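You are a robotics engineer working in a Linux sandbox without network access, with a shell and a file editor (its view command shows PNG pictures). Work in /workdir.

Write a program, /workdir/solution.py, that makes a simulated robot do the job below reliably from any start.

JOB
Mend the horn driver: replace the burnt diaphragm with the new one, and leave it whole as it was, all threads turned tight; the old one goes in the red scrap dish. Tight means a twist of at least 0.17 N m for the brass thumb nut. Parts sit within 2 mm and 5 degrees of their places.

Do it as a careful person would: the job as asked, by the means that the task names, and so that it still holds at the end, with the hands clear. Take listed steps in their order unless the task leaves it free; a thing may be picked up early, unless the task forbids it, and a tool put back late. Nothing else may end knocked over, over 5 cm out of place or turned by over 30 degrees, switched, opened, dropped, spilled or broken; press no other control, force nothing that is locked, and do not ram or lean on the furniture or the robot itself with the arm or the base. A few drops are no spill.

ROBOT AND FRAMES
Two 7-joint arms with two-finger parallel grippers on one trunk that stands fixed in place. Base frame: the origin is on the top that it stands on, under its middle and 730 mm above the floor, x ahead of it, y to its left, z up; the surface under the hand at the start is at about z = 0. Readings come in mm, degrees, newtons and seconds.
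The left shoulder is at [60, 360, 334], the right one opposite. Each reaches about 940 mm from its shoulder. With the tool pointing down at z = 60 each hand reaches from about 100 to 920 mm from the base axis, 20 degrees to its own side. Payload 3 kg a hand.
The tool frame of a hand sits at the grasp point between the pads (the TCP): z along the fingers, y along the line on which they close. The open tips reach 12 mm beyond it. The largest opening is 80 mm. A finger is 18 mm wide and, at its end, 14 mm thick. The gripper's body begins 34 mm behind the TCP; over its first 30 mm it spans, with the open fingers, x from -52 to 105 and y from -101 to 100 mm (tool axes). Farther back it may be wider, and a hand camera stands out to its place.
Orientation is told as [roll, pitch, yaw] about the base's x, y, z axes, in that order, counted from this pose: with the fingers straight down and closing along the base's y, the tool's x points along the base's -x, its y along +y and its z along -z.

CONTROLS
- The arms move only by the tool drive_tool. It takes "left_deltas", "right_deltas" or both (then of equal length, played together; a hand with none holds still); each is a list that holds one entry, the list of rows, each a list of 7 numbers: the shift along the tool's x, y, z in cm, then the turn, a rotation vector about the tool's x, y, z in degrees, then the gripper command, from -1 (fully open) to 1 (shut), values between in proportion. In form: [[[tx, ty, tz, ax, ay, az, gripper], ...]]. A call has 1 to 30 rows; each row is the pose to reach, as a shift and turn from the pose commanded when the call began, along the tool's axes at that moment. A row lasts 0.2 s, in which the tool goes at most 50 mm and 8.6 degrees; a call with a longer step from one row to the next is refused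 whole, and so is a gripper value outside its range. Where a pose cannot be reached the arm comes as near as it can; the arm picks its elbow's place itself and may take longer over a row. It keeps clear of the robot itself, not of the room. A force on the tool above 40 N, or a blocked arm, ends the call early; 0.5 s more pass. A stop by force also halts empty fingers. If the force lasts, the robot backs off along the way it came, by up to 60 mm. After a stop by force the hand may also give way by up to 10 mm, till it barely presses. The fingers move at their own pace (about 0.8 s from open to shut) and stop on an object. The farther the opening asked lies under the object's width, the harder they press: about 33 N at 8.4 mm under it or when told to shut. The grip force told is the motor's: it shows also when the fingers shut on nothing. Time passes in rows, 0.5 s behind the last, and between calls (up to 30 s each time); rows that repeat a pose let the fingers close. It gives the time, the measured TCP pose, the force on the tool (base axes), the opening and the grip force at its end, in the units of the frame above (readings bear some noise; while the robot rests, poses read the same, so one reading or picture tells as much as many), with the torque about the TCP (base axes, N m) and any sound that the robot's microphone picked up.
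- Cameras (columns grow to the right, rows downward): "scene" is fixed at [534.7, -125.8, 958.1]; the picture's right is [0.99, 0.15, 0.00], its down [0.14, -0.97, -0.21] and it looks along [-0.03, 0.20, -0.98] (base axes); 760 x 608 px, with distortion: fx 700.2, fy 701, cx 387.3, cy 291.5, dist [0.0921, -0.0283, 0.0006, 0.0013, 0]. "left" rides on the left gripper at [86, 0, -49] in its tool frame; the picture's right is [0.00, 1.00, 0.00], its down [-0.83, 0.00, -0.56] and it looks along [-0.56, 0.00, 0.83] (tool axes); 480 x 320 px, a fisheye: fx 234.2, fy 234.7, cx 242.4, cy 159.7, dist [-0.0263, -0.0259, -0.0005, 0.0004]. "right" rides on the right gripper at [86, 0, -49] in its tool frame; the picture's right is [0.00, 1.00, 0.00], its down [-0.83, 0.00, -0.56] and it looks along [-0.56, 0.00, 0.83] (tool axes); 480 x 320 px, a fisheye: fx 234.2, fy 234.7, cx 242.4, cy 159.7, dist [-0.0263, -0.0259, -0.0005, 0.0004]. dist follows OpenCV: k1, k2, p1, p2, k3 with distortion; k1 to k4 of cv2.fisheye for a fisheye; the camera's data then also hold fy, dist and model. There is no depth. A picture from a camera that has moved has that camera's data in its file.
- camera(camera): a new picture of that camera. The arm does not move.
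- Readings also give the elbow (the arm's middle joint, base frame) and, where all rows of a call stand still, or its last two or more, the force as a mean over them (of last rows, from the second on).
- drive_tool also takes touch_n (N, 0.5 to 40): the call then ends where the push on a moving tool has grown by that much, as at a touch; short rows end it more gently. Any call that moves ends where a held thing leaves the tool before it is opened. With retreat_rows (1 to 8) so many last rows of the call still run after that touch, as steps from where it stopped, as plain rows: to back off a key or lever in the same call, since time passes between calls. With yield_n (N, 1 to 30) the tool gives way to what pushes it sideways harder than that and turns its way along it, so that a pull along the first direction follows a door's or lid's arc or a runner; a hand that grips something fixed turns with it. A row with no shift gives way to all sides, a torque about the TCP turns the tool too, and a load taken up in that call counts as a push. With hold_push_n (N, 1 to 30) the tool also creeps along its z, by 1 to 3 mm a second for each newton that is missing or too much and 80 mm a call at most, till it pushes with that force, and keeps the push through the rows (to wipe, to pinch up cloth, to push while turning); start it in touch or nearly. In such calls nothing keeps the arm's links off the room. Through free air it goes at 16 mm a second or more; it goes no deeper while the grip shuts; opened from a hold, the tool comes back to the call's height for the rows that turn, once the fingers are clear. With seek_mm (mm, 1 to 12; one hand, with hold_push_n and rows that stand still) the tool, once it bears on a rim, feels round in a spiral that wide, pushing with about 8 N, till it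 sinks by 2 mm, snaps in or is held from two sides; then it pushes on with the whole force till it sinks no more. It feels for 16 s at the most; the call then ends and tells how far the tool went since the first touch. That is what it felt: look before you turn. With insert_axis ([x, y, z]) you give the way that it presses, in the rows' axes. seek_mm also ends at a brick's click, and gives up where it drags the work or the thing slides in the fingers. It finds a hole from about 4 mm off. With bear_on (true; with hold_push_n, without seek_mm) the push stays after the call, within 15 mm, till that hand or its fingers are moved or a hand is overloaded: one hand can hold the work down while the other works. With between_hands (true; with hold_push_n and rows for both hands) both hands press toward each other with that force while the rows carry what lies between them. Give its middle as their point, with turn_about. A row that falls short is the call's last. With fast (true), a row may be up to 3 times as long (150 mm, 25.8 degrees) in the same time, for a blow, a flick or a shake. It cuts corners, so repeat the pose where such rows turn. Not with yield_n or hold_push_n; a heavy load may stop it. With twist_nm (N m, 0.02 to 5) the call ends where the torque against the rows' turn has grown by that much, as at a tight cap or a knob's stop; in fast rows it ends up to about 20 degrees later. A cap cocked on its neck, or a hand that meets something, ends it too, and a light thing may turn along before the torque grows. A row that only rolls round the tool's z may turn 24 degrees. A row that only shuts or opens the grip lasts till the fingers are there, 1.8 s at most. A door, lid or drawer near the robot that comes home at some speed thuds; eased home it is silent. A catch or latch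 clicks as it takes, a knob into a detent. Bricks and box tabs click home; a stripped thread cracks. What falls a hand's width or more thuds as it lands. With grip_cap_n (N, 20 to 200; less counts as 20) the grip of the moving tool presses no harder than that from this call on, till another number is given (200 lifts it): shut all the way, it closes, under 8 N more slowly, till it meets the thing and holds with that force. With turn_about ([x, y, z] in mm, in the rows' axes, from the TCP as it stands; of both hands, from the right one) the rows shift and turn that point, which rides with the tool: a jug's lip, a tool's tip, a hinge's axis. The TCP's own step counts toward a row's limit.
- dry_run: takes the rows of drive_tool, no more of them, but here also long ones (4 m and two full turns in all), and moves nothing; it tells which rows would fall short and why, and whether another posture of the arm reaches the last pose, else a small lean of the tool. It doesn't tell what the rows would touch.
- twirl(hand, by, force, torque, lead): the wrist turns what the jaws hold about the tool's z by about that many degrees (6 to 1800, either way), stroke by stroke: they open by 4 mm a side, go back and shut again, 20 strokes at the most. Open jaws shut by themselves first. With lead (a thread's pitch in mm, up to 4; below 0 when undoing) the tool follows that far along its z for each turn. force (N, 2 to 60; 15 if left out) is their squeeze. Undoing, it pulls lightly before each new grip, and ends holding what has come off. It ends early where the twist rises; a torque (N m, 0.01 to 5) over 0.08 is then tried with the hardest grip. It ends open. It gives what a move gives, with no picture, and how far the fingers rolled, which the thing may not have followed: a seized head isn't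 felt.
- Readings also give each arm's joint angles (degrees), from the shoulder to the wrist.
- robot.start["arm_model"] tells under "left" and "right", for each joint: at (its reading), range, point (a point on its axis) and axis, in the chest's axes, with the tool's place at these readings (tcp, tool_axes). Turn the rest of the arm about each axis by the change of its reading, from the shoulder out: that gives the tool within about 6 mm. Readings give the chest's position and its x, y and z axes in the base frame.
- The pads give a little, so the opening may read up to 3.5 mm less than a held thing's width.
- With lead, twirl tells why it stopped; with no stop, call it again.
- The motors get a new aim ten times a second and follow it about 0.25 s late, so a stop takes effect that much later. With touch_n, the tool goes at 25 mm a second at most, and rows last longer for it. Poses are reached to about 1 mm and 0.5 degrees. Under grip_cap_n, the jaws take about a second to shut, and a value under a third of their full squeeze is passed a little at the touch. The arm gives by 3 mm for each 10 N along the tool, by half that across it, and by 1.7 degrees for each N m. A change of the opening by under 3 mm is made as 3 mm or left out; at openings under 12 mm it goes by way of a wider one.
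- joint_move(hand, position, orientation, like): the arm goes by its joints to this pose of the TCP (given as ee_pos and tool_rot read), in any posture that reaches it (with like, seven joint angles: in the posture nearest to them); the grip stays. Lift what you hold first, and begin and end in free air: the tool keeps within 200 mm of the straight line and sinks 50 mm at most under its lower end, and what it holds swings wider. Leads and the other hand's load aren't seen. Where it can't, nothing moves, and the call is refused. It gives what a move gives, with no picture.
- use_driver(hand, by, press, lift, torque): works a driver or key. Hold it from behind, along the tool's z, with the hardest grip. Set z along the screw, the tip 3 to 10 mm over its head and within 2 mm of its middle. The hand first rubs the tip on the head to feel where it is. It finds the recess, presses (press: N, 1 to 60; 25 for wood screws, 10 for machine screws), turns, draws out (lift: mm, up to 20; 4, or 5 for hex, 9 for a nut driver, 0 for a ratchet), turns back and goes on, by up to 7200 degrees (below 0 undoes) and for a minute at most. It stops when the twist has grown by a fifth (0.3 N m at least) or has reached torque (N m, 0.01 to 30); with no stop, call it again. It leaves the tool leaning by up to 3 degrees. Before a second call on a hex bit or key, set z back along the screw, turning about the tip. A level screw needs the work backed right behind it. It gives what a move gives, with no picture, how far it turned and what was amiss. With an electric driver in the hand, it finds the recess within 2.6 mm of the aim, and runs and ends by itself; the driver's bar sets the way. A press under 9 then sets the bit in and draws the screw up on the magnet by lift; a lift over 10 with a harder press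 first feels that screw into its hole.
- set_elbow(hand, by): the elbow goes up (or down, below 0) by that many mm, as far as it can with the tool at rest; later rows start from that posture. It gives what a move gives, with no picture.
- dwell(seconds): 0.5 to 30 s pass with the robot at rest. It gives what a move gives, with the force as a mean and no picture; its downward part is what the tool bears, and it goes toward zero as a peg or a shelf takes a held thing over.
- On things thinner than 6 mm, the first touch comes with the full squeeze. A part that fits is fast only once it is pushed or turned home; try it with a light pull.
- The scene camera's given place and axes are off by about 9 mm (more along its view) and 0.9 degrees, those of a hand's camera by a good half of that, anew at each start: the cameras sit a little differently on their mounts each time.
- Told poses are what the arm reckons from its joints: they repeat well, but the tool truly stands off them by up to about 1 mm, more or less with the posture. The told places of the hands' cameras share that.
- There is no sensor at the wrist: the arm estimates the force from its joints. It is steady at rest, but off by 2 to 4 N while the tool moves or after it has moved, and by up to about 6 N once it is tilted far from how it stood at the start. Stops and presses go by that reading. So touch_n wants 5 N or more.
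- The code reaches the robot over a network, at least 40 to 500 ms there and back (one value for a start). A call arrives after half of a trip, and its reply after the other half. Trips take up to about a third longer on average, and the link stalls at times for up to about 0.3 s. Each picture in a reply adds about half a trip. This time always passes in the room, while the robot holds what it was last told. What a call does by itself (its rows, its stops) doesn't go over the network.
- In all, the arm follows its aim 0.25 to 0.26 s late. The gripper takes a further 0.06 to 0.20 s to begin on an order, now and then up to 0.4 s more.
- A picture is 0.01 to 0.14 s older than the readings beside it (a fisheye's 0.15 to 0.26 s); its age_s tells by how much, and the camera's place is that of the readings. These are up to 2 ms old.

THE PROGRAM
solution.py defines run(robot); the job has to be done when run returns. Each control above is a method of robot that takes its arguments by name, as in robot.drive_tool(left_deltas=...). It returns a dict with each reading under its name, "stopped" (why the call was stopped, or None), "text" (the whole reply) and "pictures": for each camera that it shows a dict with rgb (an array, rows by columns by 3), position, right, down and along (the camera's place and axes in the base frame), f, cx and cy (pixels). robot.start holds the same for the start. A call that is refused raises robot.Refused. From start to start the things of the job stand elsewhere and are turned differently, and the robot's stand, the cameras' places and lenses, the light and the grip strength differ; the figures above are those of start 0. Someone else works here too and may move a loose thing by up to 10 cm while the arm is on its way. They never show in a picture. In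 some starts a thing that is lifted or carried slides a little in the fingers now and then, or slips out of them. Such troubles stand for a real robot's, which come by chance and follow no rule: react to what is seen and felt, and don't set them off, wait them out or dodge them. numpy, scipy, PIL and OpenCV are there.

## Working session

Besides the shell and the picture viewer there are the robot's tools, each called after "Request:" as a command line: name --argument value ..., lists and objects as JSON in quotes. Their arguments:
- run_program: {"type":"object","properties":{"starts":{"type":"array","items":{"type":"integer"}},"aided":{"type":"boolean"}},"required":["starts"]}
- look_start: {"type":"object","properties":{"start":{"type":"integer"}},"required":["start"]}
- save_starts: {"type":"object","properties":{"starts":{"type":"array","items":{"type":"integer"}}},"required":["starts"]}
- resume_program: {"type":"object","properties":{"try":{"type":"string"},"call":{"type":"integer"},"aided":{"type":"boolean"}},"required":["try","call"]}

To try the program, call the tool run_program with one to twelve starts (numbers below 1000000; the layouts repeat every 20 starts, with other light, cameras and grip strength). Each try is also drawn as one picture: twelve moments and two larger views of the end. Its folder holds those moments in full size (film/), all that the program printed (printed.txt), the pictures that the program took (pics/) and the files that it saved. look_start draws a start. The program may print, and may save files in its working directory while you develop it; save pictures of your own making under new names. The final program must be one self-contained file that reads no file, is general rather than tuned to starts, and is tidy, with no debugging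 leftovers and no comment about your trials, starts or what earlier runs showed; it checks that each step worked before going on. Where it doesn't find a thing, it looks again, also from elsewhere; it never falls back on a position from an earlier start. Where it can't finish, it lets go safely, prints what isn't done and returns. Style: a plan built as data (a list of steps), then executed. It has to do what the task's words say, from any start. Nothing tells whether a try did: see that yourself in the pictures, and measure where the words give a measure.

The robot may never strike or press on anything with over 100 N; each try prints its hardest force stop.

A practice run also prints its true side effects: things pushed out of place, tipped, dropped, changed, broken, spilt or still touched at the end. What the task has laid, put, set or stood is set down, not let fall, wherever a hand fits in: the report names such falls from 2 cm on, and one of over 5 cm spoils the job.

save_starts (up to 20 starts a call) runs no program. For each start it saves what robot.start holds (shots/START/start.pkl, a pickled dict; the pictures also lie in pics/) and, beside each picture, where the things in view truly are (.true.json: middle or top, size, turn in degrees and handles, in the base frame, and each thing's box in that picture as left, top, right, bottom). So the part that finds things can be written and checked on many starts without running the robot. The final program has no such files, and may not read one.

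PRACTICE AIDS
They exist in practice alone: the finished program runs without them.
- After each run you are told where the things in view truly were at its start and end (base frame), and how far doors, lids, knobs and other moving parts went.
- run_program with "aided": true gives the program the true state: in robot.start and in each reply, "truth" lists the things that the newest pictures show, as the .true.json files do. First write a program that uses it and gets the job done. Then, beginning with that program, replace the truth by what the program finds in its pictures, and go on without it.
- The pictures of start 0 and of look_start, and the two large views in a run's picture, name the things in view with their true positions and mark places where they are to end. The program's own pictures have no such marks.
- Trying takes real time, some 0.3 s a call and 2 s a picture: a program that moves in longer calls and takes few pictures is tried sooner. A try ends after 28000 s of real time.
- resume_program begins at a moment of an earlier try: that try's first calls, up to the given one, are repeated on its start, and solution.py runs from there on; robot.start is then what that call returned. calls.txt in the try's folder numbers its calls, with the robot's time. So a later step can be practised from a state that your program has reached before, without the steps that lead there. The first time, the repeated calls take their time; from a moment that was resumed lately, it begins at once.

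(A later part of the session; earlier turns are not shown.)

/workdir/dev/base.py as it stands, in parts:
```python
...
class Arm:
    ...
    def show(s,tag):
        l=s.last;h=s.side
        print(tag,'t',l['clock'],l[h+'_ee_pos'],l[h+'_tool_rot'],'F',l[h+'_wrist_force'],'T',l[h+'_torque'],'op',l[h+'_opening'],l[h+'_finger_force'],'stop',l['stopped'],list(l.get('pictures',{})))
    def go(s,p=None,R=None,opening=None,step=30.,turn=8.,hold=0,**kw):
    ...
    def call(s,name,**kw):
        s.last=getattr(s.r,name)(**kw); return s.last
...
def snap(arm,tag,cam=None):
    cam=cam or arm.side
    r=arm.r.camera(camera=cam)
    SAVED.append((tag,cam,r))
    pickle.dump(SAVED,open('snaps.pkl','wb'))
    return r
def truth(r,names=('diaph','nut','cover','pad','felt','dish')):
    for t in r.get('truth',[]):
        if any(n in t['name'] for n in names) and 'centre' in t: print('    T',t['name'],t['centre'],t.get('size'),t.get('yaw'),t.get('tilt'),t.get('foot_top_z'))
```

```bash
cd /workdir; ls -R runs/002_start0 | head -50; cat runs/002_start0/calls.txt | cut -c1-200; head -30 runs/002_start0/printed.txt
```

```text
runs/002_start0:
calls.txt
film
film.png
pics
printed.txt
snaps.pkl
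solution.py

runs/002_start0/film:
00_0s.png
01_0s.png
02_7s.png
03_7s.png
04_7s.png
05_8s.png
06_8s.png
07_78s.png
08_78s.png
09_78s.png
10_78s.png
11_78s.png

runs/002_start0/pics:
000_left.json
000_left.png
000_right.json
000_right.png
000_scene.json
000_scene.png
005_right.json
005_right.png
006_scene.json
006_scene.png
008_right.json
008_right.png
010_right.json
010_right.png
013_right.json
013_right.png
1 1.6 s drive_tool
2 4.3 s drive_tool
3 6.8 s drive_tool
4 7.2 s camera
5 7.8 s camera
6 9.6 s drive_tool
7 10.0 s camera
8 11.9 s drive_tool
9 12.2 s camera
10 77.7 s twirl
11 78.1 s camera
/workdir/runs/002_start0 True
up t 1.6 [536.0, 222.5, 420.2] [0.0, 0.0, -0.1] F [-0.9, 0.5, -1.0] T [-0.2, -0.02, -0.04] op 80.0 0.1 stop None []
away t 4.3 [520.0, 480.4, 419.9] [-0.1, 0.0, -0.1] F [1.3, -1.3, -0.9] T [0.14, 0.01, 0.06] op 80.0 0.0 stop None []
clock: 4.3
left_ee_pos: [520.0, 480.4, 419.9]
left_tool_rot: [-0.1, 0.0, -0.1]
left_wrist_force: [1.3, -1.3, -0.9]
left_torque: [0.14, 0.01, 0.06]
left_opening: 80.0
left_finger_force: 0.0
left_joint angles: [-0.4, -15.7, -12.8, 122.2, -3.5, 73.1, -11.9]
left_elbow: [52.1, 377.9, 660.2]
right_ee_pos: [487.7, -174.6, 312.5]
right_tool_rot: [0.0, -0.1, 0.0]
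right_wrist_force: [0.1, 0.0, 0.0]
right_torque: [-0.01, 0.0, 0.0]
right_opening: 80.0
right_finger_force: 0.1
right_joint angles: [72.2, -18.5, -46.5, 135.4, -15.7, 58.5, 35.6]
right_elbow: [102.9, -423.0, 651.9]
left joints allow a turn about the tool's z of: [240.0, -130.0]
chest position: [-0.1, -0.0, 334.0]
chest axes: [[1.0, 0.0, 0.0], [0.0, 1.0, 0.0], [0.0, 0.0, 1.0]]
over t 6.8 [417.0, 7.6, 200.1] [0.1, 0.3, 45.1] F [0.1, 0.4, 0.5] T [-0.14, -0.25, 0.23] op 80.0 0.0 stop None []
clock: 6.8
left_ee_pos: [520.2, 479.8, 420.0]
left_tool_rot: [0.0, 0.0, -0.1]
left_wrist_force: [1.1, -1.5, -1.0]
left_torque: [0.18, 0.05, 0.02]
left_opening: 80.0
```

View /workdir/runs/002_start0/film.png

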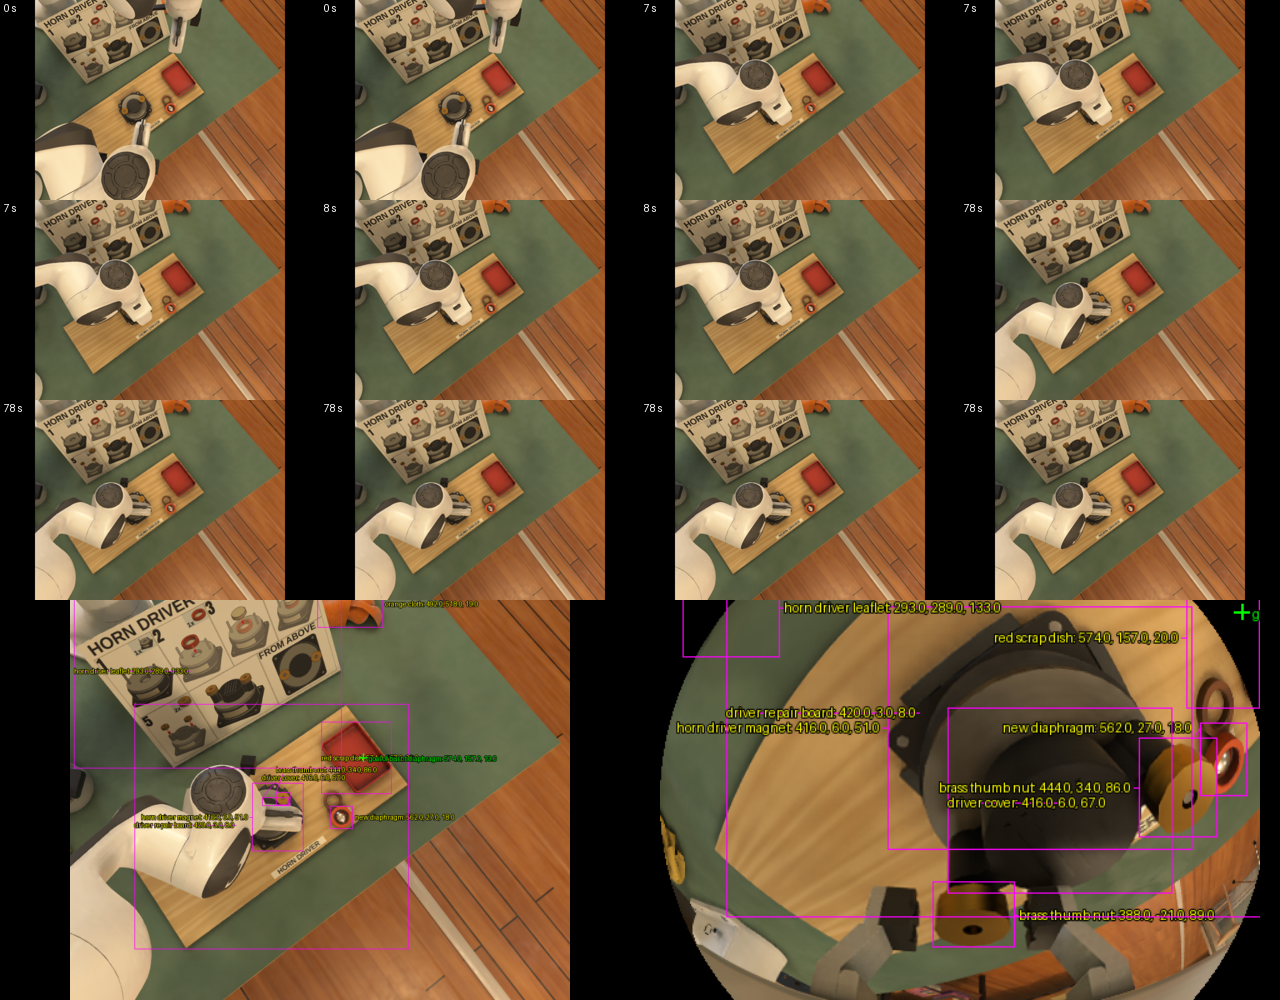

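```bash
cd /workdir; cat > dev/sheet.py <<'EOF'
import sys,cv2,numpy as np
def sheet(files,out,cols=2,scale=2.0,crop=None):
    ims=[]
    for f in files:
        im=cv2.imread(f) if isinstance(f,str) else f
        if crop: im=im[crop[1]:crop[3],crop[0]:crop[2]]
        im=cv2.resize(im,None,fx=scale,fy=scale,interpolation=cv2.INTER_CUBIC if scale>1 else cv2.INTER_AREA)
        if isinstance(f,str): cv2.putText(im,f.split('/')[-1][:-4],(3,14),0,0.5,(255,255,0),1)
        ims.append(im)
    h=max(i.shape[0] for i in ims);w=max(i.shape[1] for i in ims)
    ims=[cv2.copyMakeBorder(i,0,h-i.shape[0],0,w-i.shape[1],0) for i in ims]
    while len(ims)%cols: ims.append(np.zeros_like(ims[0]))
    cv2.imwrite(out,np.vstack([np.hstack(ims[i:i+cols]) for i in range(0,len(ims),cols)]))
if __name__=='__main__':
    sheet(sys.argv[3:],'/workdir/pics/s.png',int(sys.argv[1]),float(sys.argv[2]))
EOF
python3 dev/sheet.py 2 1.7 runs/002_start0/pics/0{05,08,10,13}_right.png
```

```text
(no output)
```

View /workdir/pics/s.png

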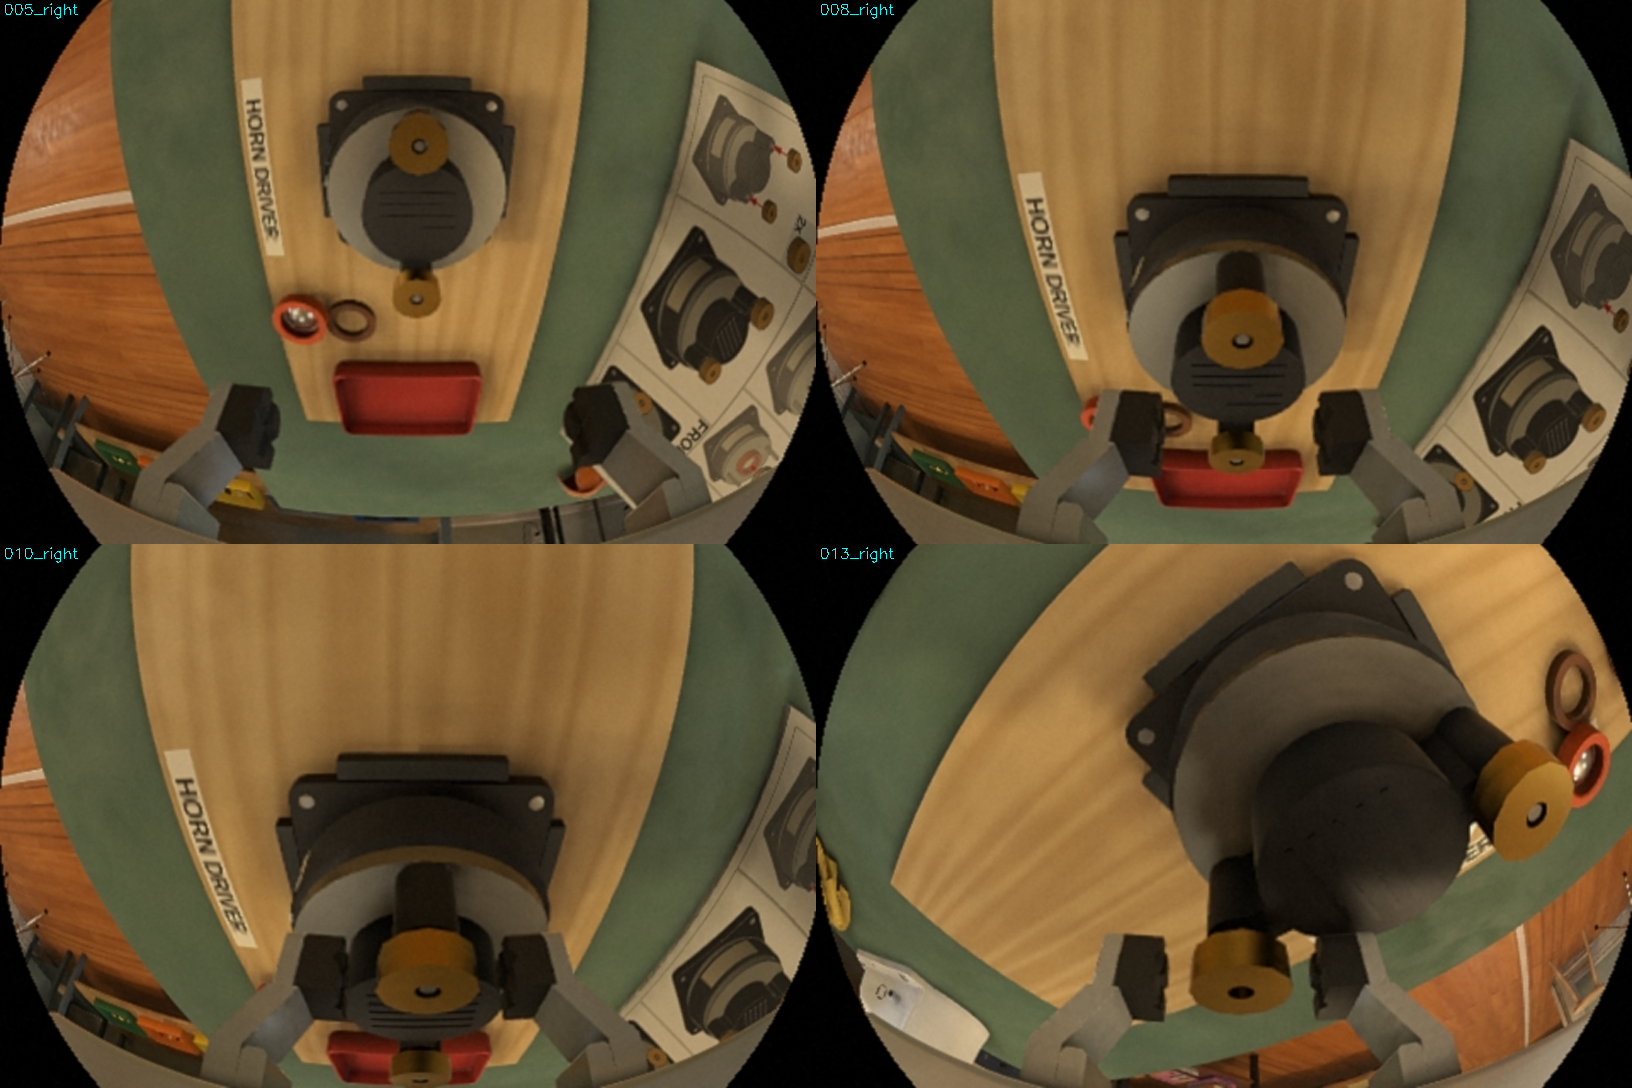

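```bash
cd /workdir; cat > dev/e2.py <<'EOF'
def run(robot):
    A=Arm(robot,'right') if 'right_opening' in robot.start else None
    if A is None:
        robot.start=robot.dwell(seconds=0.5); A=Arm(robot,'right')
    for i in range(5):
        t=time.time()
        A.call('twirl',hand='right',by=-1800,force=30,lead=-1.0); A.show('tw'); print(A.last['text'].split('\n')[-3:],time.time()-t)
        r=snap(A,'tw');truth(r,['nut','cover'])
        if A.opening<28: break
    A.go(A.pos+[0,0,30],step=5);A.show('lift')
    r=snap(A,'tw');truth(r,['nut','cover'])
EOF
cat dev/base.py dev/e2.py > solution.py
```

```text
(no output)
```

Request:
resume_program --try "002_start0" --call 10 --aided true

```text
start 0: the program ran to its end; ended at 187 s after 6 calls; force stops 0; side effects: none; picture: runs/003_start0/film.png
truly, at the start (base frame, mm): new diaphragm middle [563.0, 27.0, 18.0], turned -121.0 degrees; driver cover middle [417.0, 7.0, 67.0], turned 45.0 degrees; brass thumb nut middle [390.0, -21.0, 86.0], turned 45.0 degrees; brass thumb nut middle [445.0, 35.0, 86.0], turned 45.0 degrees; red scrap dish top [575.0, 158.0, 13.0], turned 45.0 degrees; red scrap dish middle [575.0, 158.0, 20.0], turned 45.0 degrees; horn driver magnet middle [417.0, 7.0, 51.0], turned 45.0 degrees; horn driver leaflet middle [293.0, 289.0, 133.0], turned 41.0 degrees; driver repair board middle [421.0, 3.0, 8.0], turned 45.0 degrees; orange cloth middle [492.0, 518.0, 19.0], its own corners [[582.0, 475.0, 1.0], [563.0, 558.0, 1.0], [448.0, 513.0, 23.0], [507.0, 464.0, 1.0]], 22% lying open
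truly, at the end (base frame, mm): new diaphragm middle [561.0, 26.0, 18.0], turned -121.0 degrees; driver cover middle [415.0, 6.0, 67.0], turned 45.0 degrees; brass thumb nut middle [387.0, -21.0, 92.0], turned 94.0 degrees; brass thumb nut middle [443.0, 34.0, 86.0], turned 45.0 degrees; red scrap dish top [573.0, 157.0, 13.0], turned 45.0 degrees; horn driver magnet middle [415.0, 6.0, 51.0], turned 45.0 degrees; driver repair board middle [419.0, 3.0, 8.0], turned 45.0 degrees; red scrap dish middle [573.0, 157.0, 20.0], turned 45.0 degrees; horn driver leaflet middle [293.0, 289.0, 133.0], turned 41.0 degrees; orange cloth middle [492.0, 518.0, 19.0], its own corners [[582.0, 475.0, 1.0], [563.0, 558.0, 1.0], [448.0, 513.0, 23.0], [507.0, 464.0, 1.0]], 22% lying open
tw t 151.2 [387.8, -20.8, 96.7] [0.3, 0.4, -84.7] F [0.6, 0.2, -0.5] T [-0.27, -0.01, 0.08] op 38.2 0.0 stop None []
['chest axes: [[1.0, 0.0, 0.0], [0.0, 1.0, 0.0], [0.0, 0.0, 1.0]]', 'fingers rolled: -900.0', 'strokes: 6'] 295.3157789707184
    T driver cover [415.0, 6.0, 67.0] [96.0, 54.0, 24.0] 45.0 0 [55.0, 79.0]
    T brass thumb nut [388.0, -21.0, 91.0] [25.0, 25.0, 14.0] 95.0 0 [84.0, 98.0]
    T brass thumb nut [443.0, 34.0, 86.0] [25.0, 25.0, 14.0] 45.0 0 [79.0, 93.0]
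tw t 183.0 [386.6, -20.6, 102.8] [0.4, 0.3, -84.5] F [0.5, 0.5, -0.6] T [-0.35, -0.05, 0.05] op 24.1 33.4 stop it has come off its thread and is still held []
['fingers rolled: -360.0', 'strokes: 3', 'stopped: it has come off its thread and is still held'] 127.21360063552856
    T driver cover [415.0, 6.0, 67.0] [96.0, 54.0, 24.0] 45.0 0 [55.0, 79.0]
    T brass thumb nut [387.0, -21.0, 97.0] [25.0, 25.0, 14.0] 95.0 1 [90.0, 104.0]
    T brass thumb nut [443.0, 34.0, 86.0] [25.0, 25.0, 14.0] 45.0 0 [79.0, 93.0]
lift t 186.0 [386.9, -20.8, 132.7] [0.4, 0.4, -84.5] F [0.8, 0.4, 0.4] T [-0.32, -0.11, -0.03] op 38.2 0.0 stop None []
    T driver cover [415.0, 6.0, 67.0] [96.0, 54.0, 24.0] 45.0 0 [55.0, 79.0]
    T brass thumb nut [387.0, -21.0, 92.0] [25.0, 25.0, 14.0] 94.0 0 [85.0, 99.0]
    T brass thumb nut [443.0, 34.0, 86.0] [25.0, 25.0, 14.0] 45.0 0 [79.0, 93.0]
```

```bash
cd /workdir; cat > dev/base.py <<'EOF'
import numpy as np, cv2, pickle, time, os
from scipy.spatial.transform import Rotation as Rot
DOWN=np.diag([-1.,1.,-1.])
T0=time.time()
def rot(r,p,y): return Rot.from_euler('xyz',[r,p,y],degrees=True).as_matrix()@DOWN
class Arm:
    def __init__(s,robot,side):
        s.r=robot; s.side=side; s.last=robot.start
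        if 'right_opening' not in s.last: s.last=robot.dwell(seconds=0.5)
        s.grip=-1 if s.opening>78 else (1 if s.last[side+'_finger_force']>5 else 1-s.opening/40)
        s.sync()
    def sync(s): s.cp,s.cR=s.pos,s.R
    @property
    def pos(s): return np.array(s.last[s.side+'_ee_pos'],float)
    @property
    def R(s): return rot(*s.last[s.side+'_tool_rot'])
    @property
    def yaw(s): return s.last[s.side+'_tool_rot'][2]
    @property
    def opening(s): return s.last[s.side+'_opening']
    def show(s,tag):
        l=s.last;h=s.side
        print(tag,'t',l['clock'],'rt',round(time.time()-T0),l[h+'_ee_pos'],'err',np.round(s.pos-s.cp,1),l[h+'_tool_rot'],'F',l[h+'_wrist_force'],'T',l[h+'_torque'],'op',l[h+'_opening'],l[h+'_finger_force'],'j7',l[h+'_joint angles'][-1],l['stopped'] or '',l.get('sound',''))
    def rows(s,rows,**kw):
        rows=[list(map(float,x)) for x in rows]
        s.last=s.r.drive_tool(**{s.side+'_deltas':[rows]},**kw)
        s.grip=rows[-1][6]
        if s.last['stopped'] or 'hold_push_n' in kw or 'yield_n' in kw: s.sync()
        else:
            s.cp=s.cp+s.cR@np.array(rows[-1][:3])*10; s.cR=s.cR@Rot.from_rotvec(rows[-1][3:6],degrees=True).as_matrix()
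        return s.last
    def jaws(s,opening,**kw):
        return s.rows([[0]*6+[float(np.clip(1-opening/40,-1,1))]],**kw)
    def go(s,p=None,R=None,opening=None,step=30.,turn=8.,hold=0,**kw):
        if opening is not None: s.grip=float(np.clip(1-opening/40,-1,1))
        p=s.cp if p is None else np.array(p,float)
        R=s.cR if R is None else (rot(0,0,R) if np.isscalar(R) else R)
        while True:
            d=s.cR.T@(p-s.cp); w=Rot.from_matrix(s.cR.T@R).as_rotvec(degrees=True)
            n=max(1,int(np.ceil(max(np.linalg.norm(d)/step,np.linalg.norm(w)/turn))))
            m=min(n,30-hold)
            rows=[[*(d*k/n/10),*(w*k/n),s.grip] for k in range(1,m+1)]
            rows+= [rows[-1]]*hold
            s.rows(rows,**kw)
            if m==n or s.last['stopped']: return s.last
    def roll(s,deg,dz=0,step=23.5,**kw):
        n=int(np.ceil(abs(deg)/step))
        return s.rows([[0,0,dz*k/n/10,0,0,deg*k/n,s.grip] for k in range(1,n+1)],**kw)
    def call(s,name,**kw):
        s.last=getattr(s.r,name)(**kw)
        if name!='dwell': s.sync()
        return s.last
SAVED=[]
def snap(arm,tag,cam=None):
    cam=cam or arm.side
    r=arm.r.camera(camera=cam)
    SAVED.append(dict(tag=tag,cam=cam,pic=r['pictures'][cam],truth=r.get('truth'),read={k:v for k,v in arm.last.items() if k not in('pictures','truth','text')}))
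    pickle.dump(SAVED,open('snaps.pkl','wb'))
    return r
def truth(r,names=('diaph','nut','cover','pad','felt','dish')):
    for t in r.get('truth',[]):
        if any(n in t['name'] for n in names) and 'centre' in t: print('    T',t['name'],t['centre'],t.get('size'),t.get('yaw'),t.get('tilt'),t.get('foot_top_z'))
def tfind(r,name,near):
    c=[np.array(t['centre']) for t in r['truth'] if name in t['name'] and 'centre' in t]
    return min(c,key=lambda p:np.linalg.norm(p[:2]-near[:2]))
EOF
cat > dev/e3.py <<'EOF'
def unscrew(A,c):
    A.go([c[0],c[1],130],45,38,hold=1); A.show('above')
    c=tfind(snap(A,'above'),'nut',c)
    A.go([c[0],c[1],93.5],45,36,step=15); A.show('at')
    A.roll(95); A.show('back')
    for i in range(12):
        A.jaws(0,grip_cap_n=30); A.show('shut')
        A.roll(-280,-280/360); A.show('turn')
        if i>=7:
            A.go(A.cp+[0,0,3],step=3,hold=2); A.show('pull')
            if A.last['right_wrist_force'][2]>-4: break
            A.go(A.cp-[0,0,3])
        A.jaws(34); A.roll(280); A.show('back')
    truth(snap(A,'off'),['nut','cover'])
    A.go(A.cp+[0,0,14],step=7); A.show('lift')
    A.roll(185); snap(A,'held')
def run(robot):
    L=Arm(robot,'left'); A=Arm(robot,'right')
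    L.go([L.pos[0],L.pos[1],420]); L.go([520,480,420]); L.show('away')
    A.go([417,7,220],45,hold=1); A.show('over'); snap(A,'cal0')
    A.call('dwell',seconds=0.5); A.show('dwell')
    A.go([417+25,7+25,150],45,hold=1); A.show('c'); snap(A,'cal1')
    A.go([417-25,7+25,150],135,hold=1); A.show('c'); snap(A,'cal2')
    A.go([417-25,7-25,150],225,hold=1); A.show('c'); snap(A,'cal3')
    A.go([417,7,170],135); A.go([417,7,170],45)
    A.go([417+25,7-25,150],-45,hold=1); A.show('c'); snap(A,'cal4')
    A.go([417,7,150],rot(0,-25,45),hold=1); A.show('c'); snap(A,'cal5')
    A.go([417+50,7+50,140],rot(0,20,45),hold=1); A.show('c'); snap(A,'cal6')
    for c,park in (([390,-21],[300,-170]),([445,35],[260,-130])):
        unscrew(A,np.array(c))
        A.go([*park,125],45); A.show('carry')
        A.go([*park,30]); A.go([*park,15],step=3,touch_n=6); A.show('down')
        truth(snap(A,'down'),['nut'])
        A.jaws(40); A.go([*park,70],hold=1); truth(snap(A,'parked'),['nut'])
        A.go([*park,140])
    A.go([417,7,140],45,75,hold=1); r=snap(A,'nonuts'); c=tfind(r,'cover',np.zeros(3))
    A.go([c[0],c[1],73],45,step=15); A.jaws(0,grip_cap_n=30); A.show('cover'); snap(A,'covergrip')
    A.go(A.cp+[0,0,50],step=5,touch_n=15); A.show('lift'); truth(snap(A,'coverheld'))
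    A.go([320,-60,125],45);A.go([320,-60,40],45); A.go([320,-60,20],step=3,touch_n=6); A.show('down')
    A.jaws(75); A.go([320,-60,100],hold=1); truth(snap(A,'parked'))
    A.go([320,-60,140]); A.go([417+25,7+25,130],45,hold=1); truth(snap(A,'open'))
    A.go([417,7,100],45,hold=1); truth(snap(A,'open2'))
EOF
cat dev/base.py dev/e3.py > solution.py
```

```text
(no output)
```

Request:
run_program --starts '[0,12]' --aided true

```text
start 0: the program ran to its end; ended at 255 s after 131 calls; force stops 0; side effects: none; picture: runs/004_start0/film.png
truly, at the start (base frame, mm): new diaphragm middle [563.0, 27.0, 18.0], turned -121.0 degrees; driver cover middle [417.0, 7.0, 67.0], turned 45.0 degrees; brass thumb nut middle [390.0, -21.0, 86.0], turned 45.0 degrees; brass thumb nut middle [445.0, 35.0, 86.0], turned 45.0 degrees; red scrap dish top [575.0, 158.0, 13.0], turned 45.0 degrees; red scrap dish middle [575.0, 158.0, 20.0], turned 45.0 degrees; horn driver magnet middle [417.0, 7.0, 51.0], turned 45.0 degrees; horn driver leaflet middle [293.0, 289.0, 133.0], turned 41.0 degrees; driver repair board middle [421.0, 3.0, 8.0], turned 45.0 degrees; orange cloth middle [492.0, 518.0, 19.0], its own corners [[582.0, 475.0, 1.0], [563.0, 558.0, 1.0], [448.0, 513.0, 23.0], [507.0, 464.0, 1.0]], 22% lying open
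truly, at the end (base frame, mm): new diaphragm middle [563.0, 27.0, 18.0], turned -121.0 degrees; felt pad middle [417.0, 7.0, 69.0], turned 45.0 degrees; driver cover middle [320.0, -60.0, 21.0], turned 45.0 degrees; brass thumb nut middle [299.0, -171.0, 16.0], turned -58.0 degrees; brass thumb nut middle [260.0, -131.0, 16.0], turned -59.0 degrees; burnt diaphragm middle [417.0, 7.0, 58.0], turned 45.0 degrees; red scrap dish top [575.0, 158.0, 13.0], turned 45.0 degrees; horn driver magnet middle [417.0, 7.0, 51.0], turned 45.0 degrees; driver repair board middle [421.0, 3.0, 8.0], turned 45.0 degrees; red scrap dish middle [575.0, 158.0, 20.0], turned 45.0 degrees; horn driver leaflet middle [293.0, 289.0, 133.0], turned 41.0 degrees; orange cloth middle [492.0, 518.0, 19.0], its own corners [[582.0, 475.0, 1.0], [563.0, 558.0, 1.0], [448.0, 513.0, 23.0], [507.0, 464.0, 1.0]], 22% lying open
 18.0] [44.0, 44.0, 17.0] -121.0 2 [8.0, 27.0]
    T felt pad [417.0, 7.0, 69.0] [41.0, 41.0, 12.0] 45.0 0 [63.0, 75.0]
    T driver cover [416.0, 8.0, 118.0] [96.0, 54.0, 24.0] 45.0 0 [106.0, 130.0]
    T brass thumb nut [299.0, -171.0, 16.0] [25.0, 25.0, 14.0] -58.0 0 [9.0, 23.0]
    T brass thumb nut [260.0, -131.0, 16.0] [25.0, 25.0, 14.0] -59.0 0 [9.0, 23.0]
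    T burnt diaphragm [417.0, 7.0, 58.0] [44.0, 44.0, 17.0] 45.0 0 [49.0, 66.0]
    T red scrap dish [575.0, 158.0, 20.0] [95.0, 130.0, 22.0] 45.0 0 [9.0, 31.0]
down t 245.1 rt 878 [320.5, -59.4, 26.5] err [0. 0. 0.] [0.2, 0.1, 45.3] F [0.0, -0.1, 1.9] T [-0.19, -0.29, 0.1] op 54.0 32.6 j7 -12.7 stopped in row 7 (right hand): the force on the tool changed by as much as was asked; the commanded pose now lies on the row's line, as far along as the tool got 
    T new diaphragm [563.0, 27.0, 18.0] [44.0, 44.0, 17.0] -121.0 2 [8.0, 27.0]
    T felt pad [417.0, 7.0, 69.0] [41.0, 41.0, 12.0] 45.0 0 [63.0, 75.0]
    T driver cover [320.0, -60.0, 21.0] [96.0, 54.0, 24.0] 45.0 0 [9.0, 33.0]
    T brass thumb nut [299.0, -171.0, 16.0] [25.0, 25.0, 14.0] -58.0 0 [9.0, 23.0]
    T brass thumb nut [260.0, -131.0, 16.0] [25.0, 25.0, 14.0] -59.0 0 [9.0, 23.0]
    T burnt diaphragm [417.0, 7.0, 58.0] [44.0, 44.0, 17.0] 45.0 0 [49.0, 66.0]
    T red scrap dish [575.0, 158.0, 20.0] [95.0, 130.0, 22.0] 45.0 0 [9.0, 31.0]
    T new diaphragm [563.0, 27.0, 18.0] [44.0, 44.0, 17.0] -121.0 2 [8.0, 27.0]
    T felt pad [417.0, 7.0, 69.0] [41.0, 41.0, 12.0] 45.0 0 [63.0, 75.0]
    T driver cover [320.0, -60.0, 21.0] [96.0, 54.0, 24.0] 45.0 0 [9.0, 33.0]
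    T brass thumb nut [299.0, -171.0, 16.0] [25.0, 25.0, 14.0] -58.0 0 [9.0, 23.0]
    T brass thumb nut [260.0, -131.0, 16.0] [25.0, 25.0, 14.0] -59.0 0 [9.0, 23.0]
    T burnt diaphragm [417.0, 7.0, 58.0] [44.0, 44.0, 17.0] 45.0 0 [49.0, 66.0]
    T red scrap dish [575.0, 158.0, 20.0] [95.0, 130.0, 22.0] 45.0 0 [9.0, 31.0]
    T new diaphragm [563.0, 27.0, 18.0] [44.0, 44.0, 17.0] -121.0 2 [8.0, 27.0]
    T felt pad [417.0, 7.0, 69.0] [41.0, 41.0, 12.0] 45.0 0 [63.0, 75.0]
    T driver cover [320.0, -60.0, 21.0] [96.0, 54.0, 24.0] 45.0 0 [9.0, 33.0]
    T brass thumb nut [299.0, -171.0, 16.0] [25.0, 25.0, 14.0] -58.0 0 [9.0, 23.0]
    T brass thumb nut [260.0, -131.0, 16.0] [25.0, 25.0, 14.0] -59.0 0 [9.0, 23.0]
    T burnt diaphragm [417.0, 7.0, 58.0] [44.0, 44.0, 17.0] 45.0 0 [49.0, 66.0]
    T red scrap dish [575.0, 158.0, 20.0] [95.0, 130.0, 22.0] 45.0 0 [9.0, 31.0]

start 12: the program ran to its end; ended at 267 s after 131 calls; force stops 1, the hardest at 40 N; side effects: none; picture: runs/004_start12/film.png
truly, at the start (base frame, mm): new diaphragm middle [593.0, 3.0, 13.0], turned 78.0 degrees; driver cover middle [417.0, 7.0, 67.0], turned 45.0 degrees; brass thumb nut middle [390.0, -21.0, 86.0], turned 45.0 degrees; brass thumb nut middle [445.0, 35.0, 86.0], turned 45.0 degrees; red scrap dish top [510.0, 149.0, 13.0], turned 129.0 degrees; red scrap dish middle [510.0, 149.0, 20.0], turned 129.0 degrees; horn driver magnet middle [417.0, 7.0, 51.0], turned 45.0 degrees; driver repair board middle [421.0, 3.0, 8.0], turned 45.0 degrees; orange cloth middle [492.0, 518.0, 19.0], its own corners [[582.0, 475.0, 1.0], [563.0, 558.0, 1.0], [448.0, 513.0, 23.0], [507.0, 464.0, 1.0]], 22% lying open; horn driver leaflet middle [221.0, 213.0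, 133.0], turned 36.0 degrees
truly, at the end (base frame, mm): new diaphragm middle [594.0, 3.0, 13.0], turned 77.0 degrees; felt pad middle [418.0, 6.0, 69.0], turned 45.0 degrees; driver cover middle [321.0, -60.0, 21.0], turned 45.0 degrees; brass thumb nut middle [301.0, -171.0, 16.0], turned -57.0 degrees; brass thumb nut middle [259.0, -130.0, 16.0], turned -57.0 degrees; burnt diaphragm middle [418.0, 6.0, 58.0], turned 45.0 degrees; red scrap dish top [510.0, 149.0, 13.0], turned 129.0 degrees; horn driver magnet middle [417.0, 6.0, 51.0], turned 45.0 degrees; driver repair board middle [421.0, 3.0, 8.0], turned 45.0 degrees; red scrap dish middle [510.0, 149.0, 20.0], turned 129.0 degrees; horn driver leaflet middle [221.0, 213.0, 133.0], turned 36.0 degrees; orange cloth middle [492.0, 518.0, 19.0], its own corners [[582.0, 475.0, 1.0], [563.0, 558.0, 1.0], [448.0, 513.0, 23.0], [507.0, 464.0, 1.0]], 22% lying open
, 13.0] [44.0, 44.0, 17.0] 77.0 25 [-8.0, 33.0]
    T felt pad [418.0, 6.0, 69.0] [41.0, 41.0, 12.0] 45.0 0 [63.0, 75.0]
    T driver cover [418.0, 5.0, 117.0] [96.0, 54.0, 24.0] 45.0 0 [105.0, 129.0]
    T brass thumb nut [301.0, -171.0, 16.0] [25.0, 25.0, 14.0] -57.0 0 [9.0, 23.0]
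    T brass thumb nut [259.0, -130.0, 16.0] [25.0, 25.0, 14.0] -57.0 0 [9.0, 23.0]
    T burnt diaphragm [418.0, 6.0, 58.0] [44.0, 44.0, 17.0] 45.0 0 [49.0, 66.0]
    T red scrap dish [510.0, 149.0, 20.0] [95.0, 130.0, 22.0] 129.0 0 [9.0, 31.0]
down t 256.4 rt 914 [320.6, -60.2, 26.2] err [0. 0. 0.] [0.1, 0.1, 45.0] F [1.4, 0.5, 3.2] T [0.03, 0.14, -0.12] op 53.9 28.7 j7 43.5 stopped in row 7 (right hand): the force on the tool changed by as much as was asked; the commanded pose now lies on the row's line, as far along as the tool got 
    T new diaphragm [594.0, 3.0, 13.0] [44.0, 44.0, 17.0] 77.0 25 [-8.0, 33.0]
    T felt pad [418.0, 6.0, 69.0] [41.0, 41.0, 12.0] 45.0 0 [63.0, 75.0]
    T driver cover [321.0, -60.0, 21.0] [96.0, 54.0, 24.0] 45.0 0 [9.0, 33.0]
    T brass thumb nut [301.0, -171.0, 16.0] [25.0, 25.0, 14.0] -57.0 0 [9.0, 23.0]
    T brass thumb nut [259.0, -130.0, 16.0] [25.0, 25.0, 14.0] -57.0 0 [9.0, 23.0]
    T burnt diaphragm [418.0, 6.0, 58.0] [44.0, 44.0, 17.0] 45.0 0 [49.0, 66.0]
    T red scrap dish [510.0, 149.0, 20.0] [95.0, 130.0, 22.0] 129.0 0 [9.0, 31.0]
    T new diaphragm [594.0, 3.0, 13.0] [44.0, 44.0, 17.0] 77.0 25 [-8.0, 33.0]
    T felt pad [418.0, 6.0, 69.0] [41.0, 41.0, 12.0] 45.0 0 [63.0, 75.0]
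    T driver cover [321.0, -60.0, 21.0] [96.0, 54.0, 24.0] 45.0 0 [9.0, 33.0]
    T brass thumb nut [301.0, -171.0, 16.0] [25.0, 25.0, 14.0] -57.0 0 [9.0, 23.0]
    T brass thumb nut [259.0, -130.0, 16.0] [25.0, 25.0, 14.0] -57.0 0 [9.0, 23.0]
    T burnt diaphragm [418.0, 6.0, 58.0] [44.0, 44.0, 17.0] 45.0 0 [49.0, 66.0]
    T red scrap dish [510.0, 149.0, 20.0] [95.0, 130.0, 22.0] 129.0 0 [9.0, 31.0]
    T new diaphragm [594.0, 3.0, 13.0] [44.0, 44.0, 17.0] 77.0 25 [-8.0, 33.0]
    T felt pad [418.0, 6.0, 69.0] [41.0, 41.0, 12.0] 45.0 0 [63.0, 75.0]
    T driver cover [321.0, -60.0, 21.0] [96.0, 54.0, 24.0] 45.0 0 [9.0, 33.0]
    T brass thumb nut [301.0, -171.0, 16.0] [25.0, 25.0, 14.0] -57.0 0 [9.0, 23.0]
    T brass thumb nut [259.0, -130.0, 16.0] [25.0, 25.0, 14.0] -57.0 0 [9.0, 23.0]
    T burnt diaphragm [418.0, 6.0, 58.0] [44.0, 44.0, 17.0] 45.0 0 [49.0, 66.0]
    T red scrap dish [510.0, 149.0, 20.0] [95.0, 130.0, 22.0] 129.0 0 [9.0, 31.0]
```

```bash
cd /workdir; grep -v '^    T' runs/004_start12/printed.txt | cut -c1-175 | sed -n '1,48p' | sed 's/, /,/g'; grep -n 'stopped' runs/004_start12/printed.txt | cut -c1-330; ls runs/004_start0/pics | grep png | tr '\n' ' '
```

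```text
away t 4.4 rt 6 [519.8,480.3,419.9] err [-0.2  0.3 -0.1] [-0.1,0.0,0.0] F [0.7,-2.0,-0.7] T [0.43,0.15,0.12] op 80.1 0.0 j7 -12.3  
over t 7.7 rt 11 [416.7,6.7,220.0] err [-0.3 -0.3  0. ] [-0.2,-0.1,45.1] F [1.5,-1.8,1.4] T [0.33,0.15,0.06] op 80.1 0.0 j7 2.0  
dwell t 9.6 rt 15 [416.7,6.7,219.9] err [-0.3 -0.3 -0.1] [-0.1,-0.1,45.1] F [1.4,-1.8,1.4] T [0.33,0.12,0.06] op 80.1 0.1 j7 2.0  
c t 11.3 rt 17 [441.9,31.9,149.3] err [-0.1 -0.1 -0.7] [-0.1,0.0,45.1] F [1.1,-0.6,2.0] T [0.08,0.14,0.04] op 80.1 0.1 j7 7.3  
c t 15.4 rt 24 [392.3,31.8,149.4] err [ 0.3 -0.2 -0.6] [0.0,0.1,135.2] F [1.8,0.3,1.6] T [0.05,0.06,0.15] op 80.1 0.1 j7 -75.8  
c t 19.5 rt 32 [392.3,-17.9,149.5] err [ 0.3  0.1 -0.5] [0.1,-0.2,-135.0] F [-0.9,0.0,1.6] T [0.01,-0.14,0.0] op 80.1 0.1 j7 -169.2  
c t 30.4 rt 50 [442.4,-18.0,150.3] err [0.4 0.  0.3] [0.0,0.1,-44.9] F [0.7,-1.1,-0.5] T [0.23,-0.06,-0.12] op 80.1 0.1 j7 90.2  
c t 34.5 rt 62 [417.0,6.7,150.1] err [ 0.  -0.3  0.1] [-0.1,-25.0,45.3] F [3.0,0.3,0.6] T [0.0,0.37,0.07] op 80.1 0.1 j7 40.9  
c t 37.4 rt 69 [467.0,56.9,140.1] err [ 0.  -0.1  0.1] [-0.1,19.9,44.9] F [0.6,-1.4,0.1] T [0.33,-0.12,-0.01] op 80.1 0.1 j7 13.0  
above t 40.0 rt 75 [389.7,-21.6,129.6] err [-0.3 -0.6 -0.4] [0.0,0.0,45.1] F [1.2,0.0,0.2] T [-0.02,0.07,0.06] op 37.4 0.0 j7 10.8  
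at t 42.0 rt 80 [390.5,-21.0,93.3] err [ 0.5  0.  -0.2] [0.0,0.1,45.1] F [1.8,-0.5,1.3] T [0.07,0.12,0.12] op 37.4 0.0 j7 16.7  
back t 43.9 rt 82 [390.4,-21.3,93.5] err [ 0.4 -0.3  0. ] [0.2,0.2,-50.2] F [1.5,0.7,0.6] T [-0.05,0.08,-0.07] op 37.4 0.0 j7 102.8  
shut t 45.6 rt 89 [390.3,-21.3,93.3] err [ 0.3 -0.3 -0.2] [0.2,0.2,-49.8] F [1.5,0.6,0.5] T [-0.04,0.09,-0.02] op 24.2 27.7 j7 102.4  
turn t 48.9 rt 112 [388.4,-21.9,94.3] err [-1.6 -0.9  0. ] [0.1,0.0,-129.7] F [-5.0,-3.6,2.6] T [-0.09,0.13,0.04] op 24.2 27.7 j7 -147.1  
back t 53.9 rt 127 [390.1,-21.2,94.5] err [ 0.1 -0.2  0.2] [0.1,0.1,-50.3] F [2.0,0.3,1.7] T [0.09,0.15,-0.06] op 34.1 0.0 j7 102.2  
shut t 55.6 rt 133 [389.9,-21.6,94.3] err [-0.1 -0.6  0. ] [0.0,0.1,-49.9] F [2.0,0.4,2.0] T [0.06,0.22,-0.02] op 23.8 26.9 j7 101.9  
turn t 59.0 rt 157 [388.9,-21.7,95.1] err [-1.1 -0.7  0. ] [0.0,-0.1,-129.7] F [-4.9,-1.6,-1.1] T [-0.01,-0.06,-0.04] op 23.8 27.6 j7 -147.8  
back t 64.3 rt 171 [390.1,-21.1,95.2] err [ 0.1 -0.1  0.1] [0.1,0.2,-50.3] F [1.6,-0.9,1.3] T [0.17,0.19,-0.16] op 33.7 0.1 j7 101.8  
shut t 65.8 rt 176 [389.9,-21.5,94.8] err [-0.1 -0.5 -0.3] [0.0,0.2,-49.9] F [-1.7,-4.5,3.5] T [0.23,0.13,-0.12] op 24.2 27.4 j7 101.5  
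turn t 69.2 rt 195 [389.1,-21.7,95.8] err [-0.9 -0.7 -0. ] [0.2,-0.1,-129.3] F [-4.5,-3.1,0.8] T [0.24,0.09,0.0] op 24.2 26.8 j7 -148.6  
back t 74.1 rt 206 [390.5,-21.2,95.4] err [ 0.5 -0.2 -0.4] [0.1,0.0,-50.4] F [1.4,-0.4,-0.7] T [0.31,0.21,-0.08] op 34.1 0.1 j7 101.9  
shut t 76.4 rt 214 [390.0,-21.6,95.2] err [ 0.  -0.6 -0.6] [0.0,0.0,-50.0] F [1.8,-0.4,0.0] T [0.25,0.2,-0.09] op 24.2 27.5 j7 101.6  
turn t 79.7 rt 236 [389.3,-21.8,96.3] err [-0.7 -0.8 -0.3] [0.2,-0.1,-129.7] F [-4.2,-1.5,0.3] T [0.03,-0.08,-0.13] op 24.0 25.8 j7 -148.9  
back t 85.8 rt 253 [390.2,-21.0,96.6] err [ 0.2  0.  -0. ] [0.1,0.1,-50.3] F [1.6,-2.3,0.3] T [0.29,0.17,-0.12] op 34.1 0.1 j7 101.5  
shut t 87.3 rt 258 [389.7,-21.1,96.6] err [-0.3 -0.1 -0. ] [0.1,0.1,-50.0] F [1.4,-2.1,0.3] T [0.36,0.12,0.05] op 23.8 27.5 j7 101.3  
turn t 90.6 rt 284 [389.6,-21.3,97.5] err [-0.4 -0.3  0.1] [0.3,-0.1,-129.6] F [-1.7,-3.2,0.8] T [0.13,0.1,-0.05] op 23.8 27.2 j7 -149.2  
back t 95.7 rt 301 [390.1,-20.8,97.3] err [ 0.1  0.2 -0.1] [0.0,0.0,-50.4] F [2.3,-0.3,-1.4] T [0.06,0.29,0.1] op 33.7 0.0 j7 101.7  
shut t 97.1 rt 310 [389.7,-21.5,97.4] err [-0.3 -0.5  0. ] [-0.1,-0.1,-50.0] F [1.1,-0.6,-1.1] T [0.08,0.22,0.02] op 24.2 27.4 j7 101.3  
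turn t 100.4 rt 341 [389.2,-21.5,98.1] err [-0.8 -0.5 -0.1] [0.2,0.0,-129.4] F [-1.3,-4.0,-0.7] T [0.06,0.24,0.02] op 24.2 28.2 j7 -149.9  
back t 105.6 rt 361 [390.2,-21.5,98.5] err [ 0.2 -0.5  0.3] [0.1,0.0,-50.4] F [1.0,0.1,-0.1] T [0.08,0.05,-0.1] op 34.1 0.2 j7 101.6  
shut t 107.1 rt 368 [389.8,-21.8,98.2] err [-0.2 -0.8  0. ] [0.0,0.0,-50.0] F [0.5,-0.5,0.6] T [0.15,0.06,-0.17] op 24.0 27.6 j7 101.2  
turn t 110.3 rt 401 [388.9,-21.8,98.9] err [-1.1 -0.8 -0. ] [0.0,0.0,-129.5] F [-1.8,-2.5,2.3] T [0.06,0.06,-0.11] op 24.0 27.4 j7 -150.3  
back t 115.5 rt 419 [390.3,-21.0,99.0] err [0.3 0.  0.1] [0.2,0.0,-50.4] F [0.8,-1.8,0.1] T [0.35,0.06,-0.08] op 34.1 0.1 j7 101.4  
shut t 116.9 rt 426 [389.9,-21.3,98.6] err [-0.1 -0.3 -0.3] [0.0,0.0,-50.0] F [0.7,-1.9,-0.1] T [0.38,0.08,-0.05] op 23.8 27.7 j7 101.0  
turn t 120.2 rt 458 [389.8,-21.4,100.0] err [-0.2 -0.4  0.3] [0.2,-0.1,-129.9] F [1.0,-1.3,0.3] T [0.3,0.04,-0.02] op 23.8 27.0 j7 -150.2  
pull t 121.7 rt 470 [389.9,-21.1,103.1] err [-0.1 -0.1  0.4] [0.2,-0.2,-130.1] F [1.1,-0.5,-1.4] T [0.16,0.16,-0.03] op 23.8 27.8 j7 -150.4  
lift t 123.6 rt 481 [389.5,-21.8,117.2] err [-0.5 -0.8  0.5] [0.2,-0.2,-130.2] F [1.3,-1.3,-2.0] T [0.1,0.0,-0.06] op 23.8 27.5 j7 -152.2  
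carry t 128.7 rt 501 [300.1,-170.9,124.8] err [ 0.1 -0.9 -0.2] [-0.2,-0.1,44.9] F [2.0,1.0,-2.0] T [0.07,0.27,-0.12] op 23.8 27.5 j7 -21.0  
down t 132.1 rt 514 [300.6,-170.4,23.4] err [0. 0. 0.] [-0.2,-0.1,44.9] F [0.6,-2.6,3.0] T [0.29,-0.05,0.04] op 23.8 27.3 j7 36.2 stopped in row 4 (right hand): the fo
above t 140.9 rt 530 [444.9,35.0,129.5] err [-0.1  0.  -0.5] [-0.2,0.0,44.9] F [1.0,-2.0,0.0] T [0.22,0.11,0.07] op 39.6 0.1 j7 18.4  
at t 142.9 rt 533 [444.6,33.8,93.3] err [-0.4 -0.2 -0.2] [-0.2,0.0,44.9] F [2.1,-2.2,0.1] T [0.37,0.2,-0.12] op 35.6 0.0 j7 21.4  
back t 144.7 rt 536 [445.4,33.8,93.3] err [ 0.4 -0.2 -0.2] [0.0,0.2,-50.4] F [0.8,-1.1,0.4] T [0.21,0.01,-0.06] op 35.6 0.1 j7 105.8  
shut t 146.4 rt 540 [445.3,33.5,93.3] err [ 0.3 -0.5 -0.2] [-0.1,0.2,-50.0] F [0.5,-0.8,0.3] T [0.2,0.06,-0.02] op 24.2 27.1 j7 105.5  
turn t 149.8 rt 559 [444.2,33.3,94.2] err [-0.8 -0.7 -0.1] [0.0,-0.2,-129.7] F [-4.7,-1.7,0.1] T [0.02,-0.08,0.01] op 24.2 26.9 j7 -146.5  
back t 154.9 rt 569 [445.4,33.8,94.4] err [ 0.4 -0.2  0.1] [0.2,0.1,-50.2] F [1.3,-0.6,0.2] T [0.11,-0.15,-0.19] op 34.1 0.1 j7 105.8  
shut t 156.6 rt 576 [445.4,33.6,94.4] err [ 0.4 -0.4  0.1] [0.1,0.1,-50.0] F [1.2,-0.3,1.1] T [0.09,-0.1,-0.14] op 23.8 27.0 j7 105.7  
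turn t 159.9 rt 594 [444.8,33.5,95.1] err [-0.2 -0.5  0. ] [0.1,-0.2,-129.8] F [-3.4,-4.2,-0.3] T [0.26,0.15,-0.04] op 23.8 27.1 j7 -146.6  
back t 165.0 rt 605 [444.9,33.8,95.4] err [-0.1 -0.2  0.3] [-0.1,0.0,-50.4] F [0.3,-1.1,0.1] T [0.22,-0.11,-0.04] op 33.7 0.1 j7 105.7  
42:down t 132.1 rt 514 [300.6, -170.4, 23.4] err [0. 0. 0.] [-0.2, -0.1, 44.9] F [0.6, -2.6, 3.0] T [0.29, -0.05, 0.04] op 23.8 27.3 j7 36.2 stopped in row 4 (right hand): the force on the tool passed its limit at 40 N (the readings are from after the stop); the commanded pose is now the measured one 
79:down t 234.0 rt 844 [259.6, -129.6, 23.4] err [0. 0. 0.] [0.0, -0.1, 45.1] F [0.4, -0.9, 1.8] T [0.13, -0.04, -0.03] op 23.8 26.7 j7 53.9 stopped in row 4 (right hand): the force on the tool changed by as much as was asked; the commanded pose now lies on the row's line, as far along as the tool got 
93:down t 256.4 rt 914 [320.6, -60.2, 26.2] err [0. 0. 0.] [0.1, 0.1, 45.0] F [1.4, 0.5, 3.2] T [0.03, 0.14, -0.12] op 53.9 28.7 j7 43.5 stopped in row 7 (right hand): the force on the tool changed by as much as was asked; the commanded pose now lies on the row's line, as far along as the tool got 
000_left.png 000_right.png 000_scene.png 005_right.png 008_right.png 011_right.png 013_right.png 019_right.png 021_right.png 024_right.png 026_right.png 071_right.png 075_right.png 079_right.png 083_right.png 087_right.png 128_right.png 132_right.png 136_right.png 139_right.png 143_right.png 146_right.png 148_right.png 155_right.png 158_right.png 161_right.png 
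```

```bash
cd /workdir; python3 dev/sheet.py 3 1.3 runs/004_start0/pics/{011,075,083,143,146,148,155,158,161}_right.png
```

```text
(no output)
```

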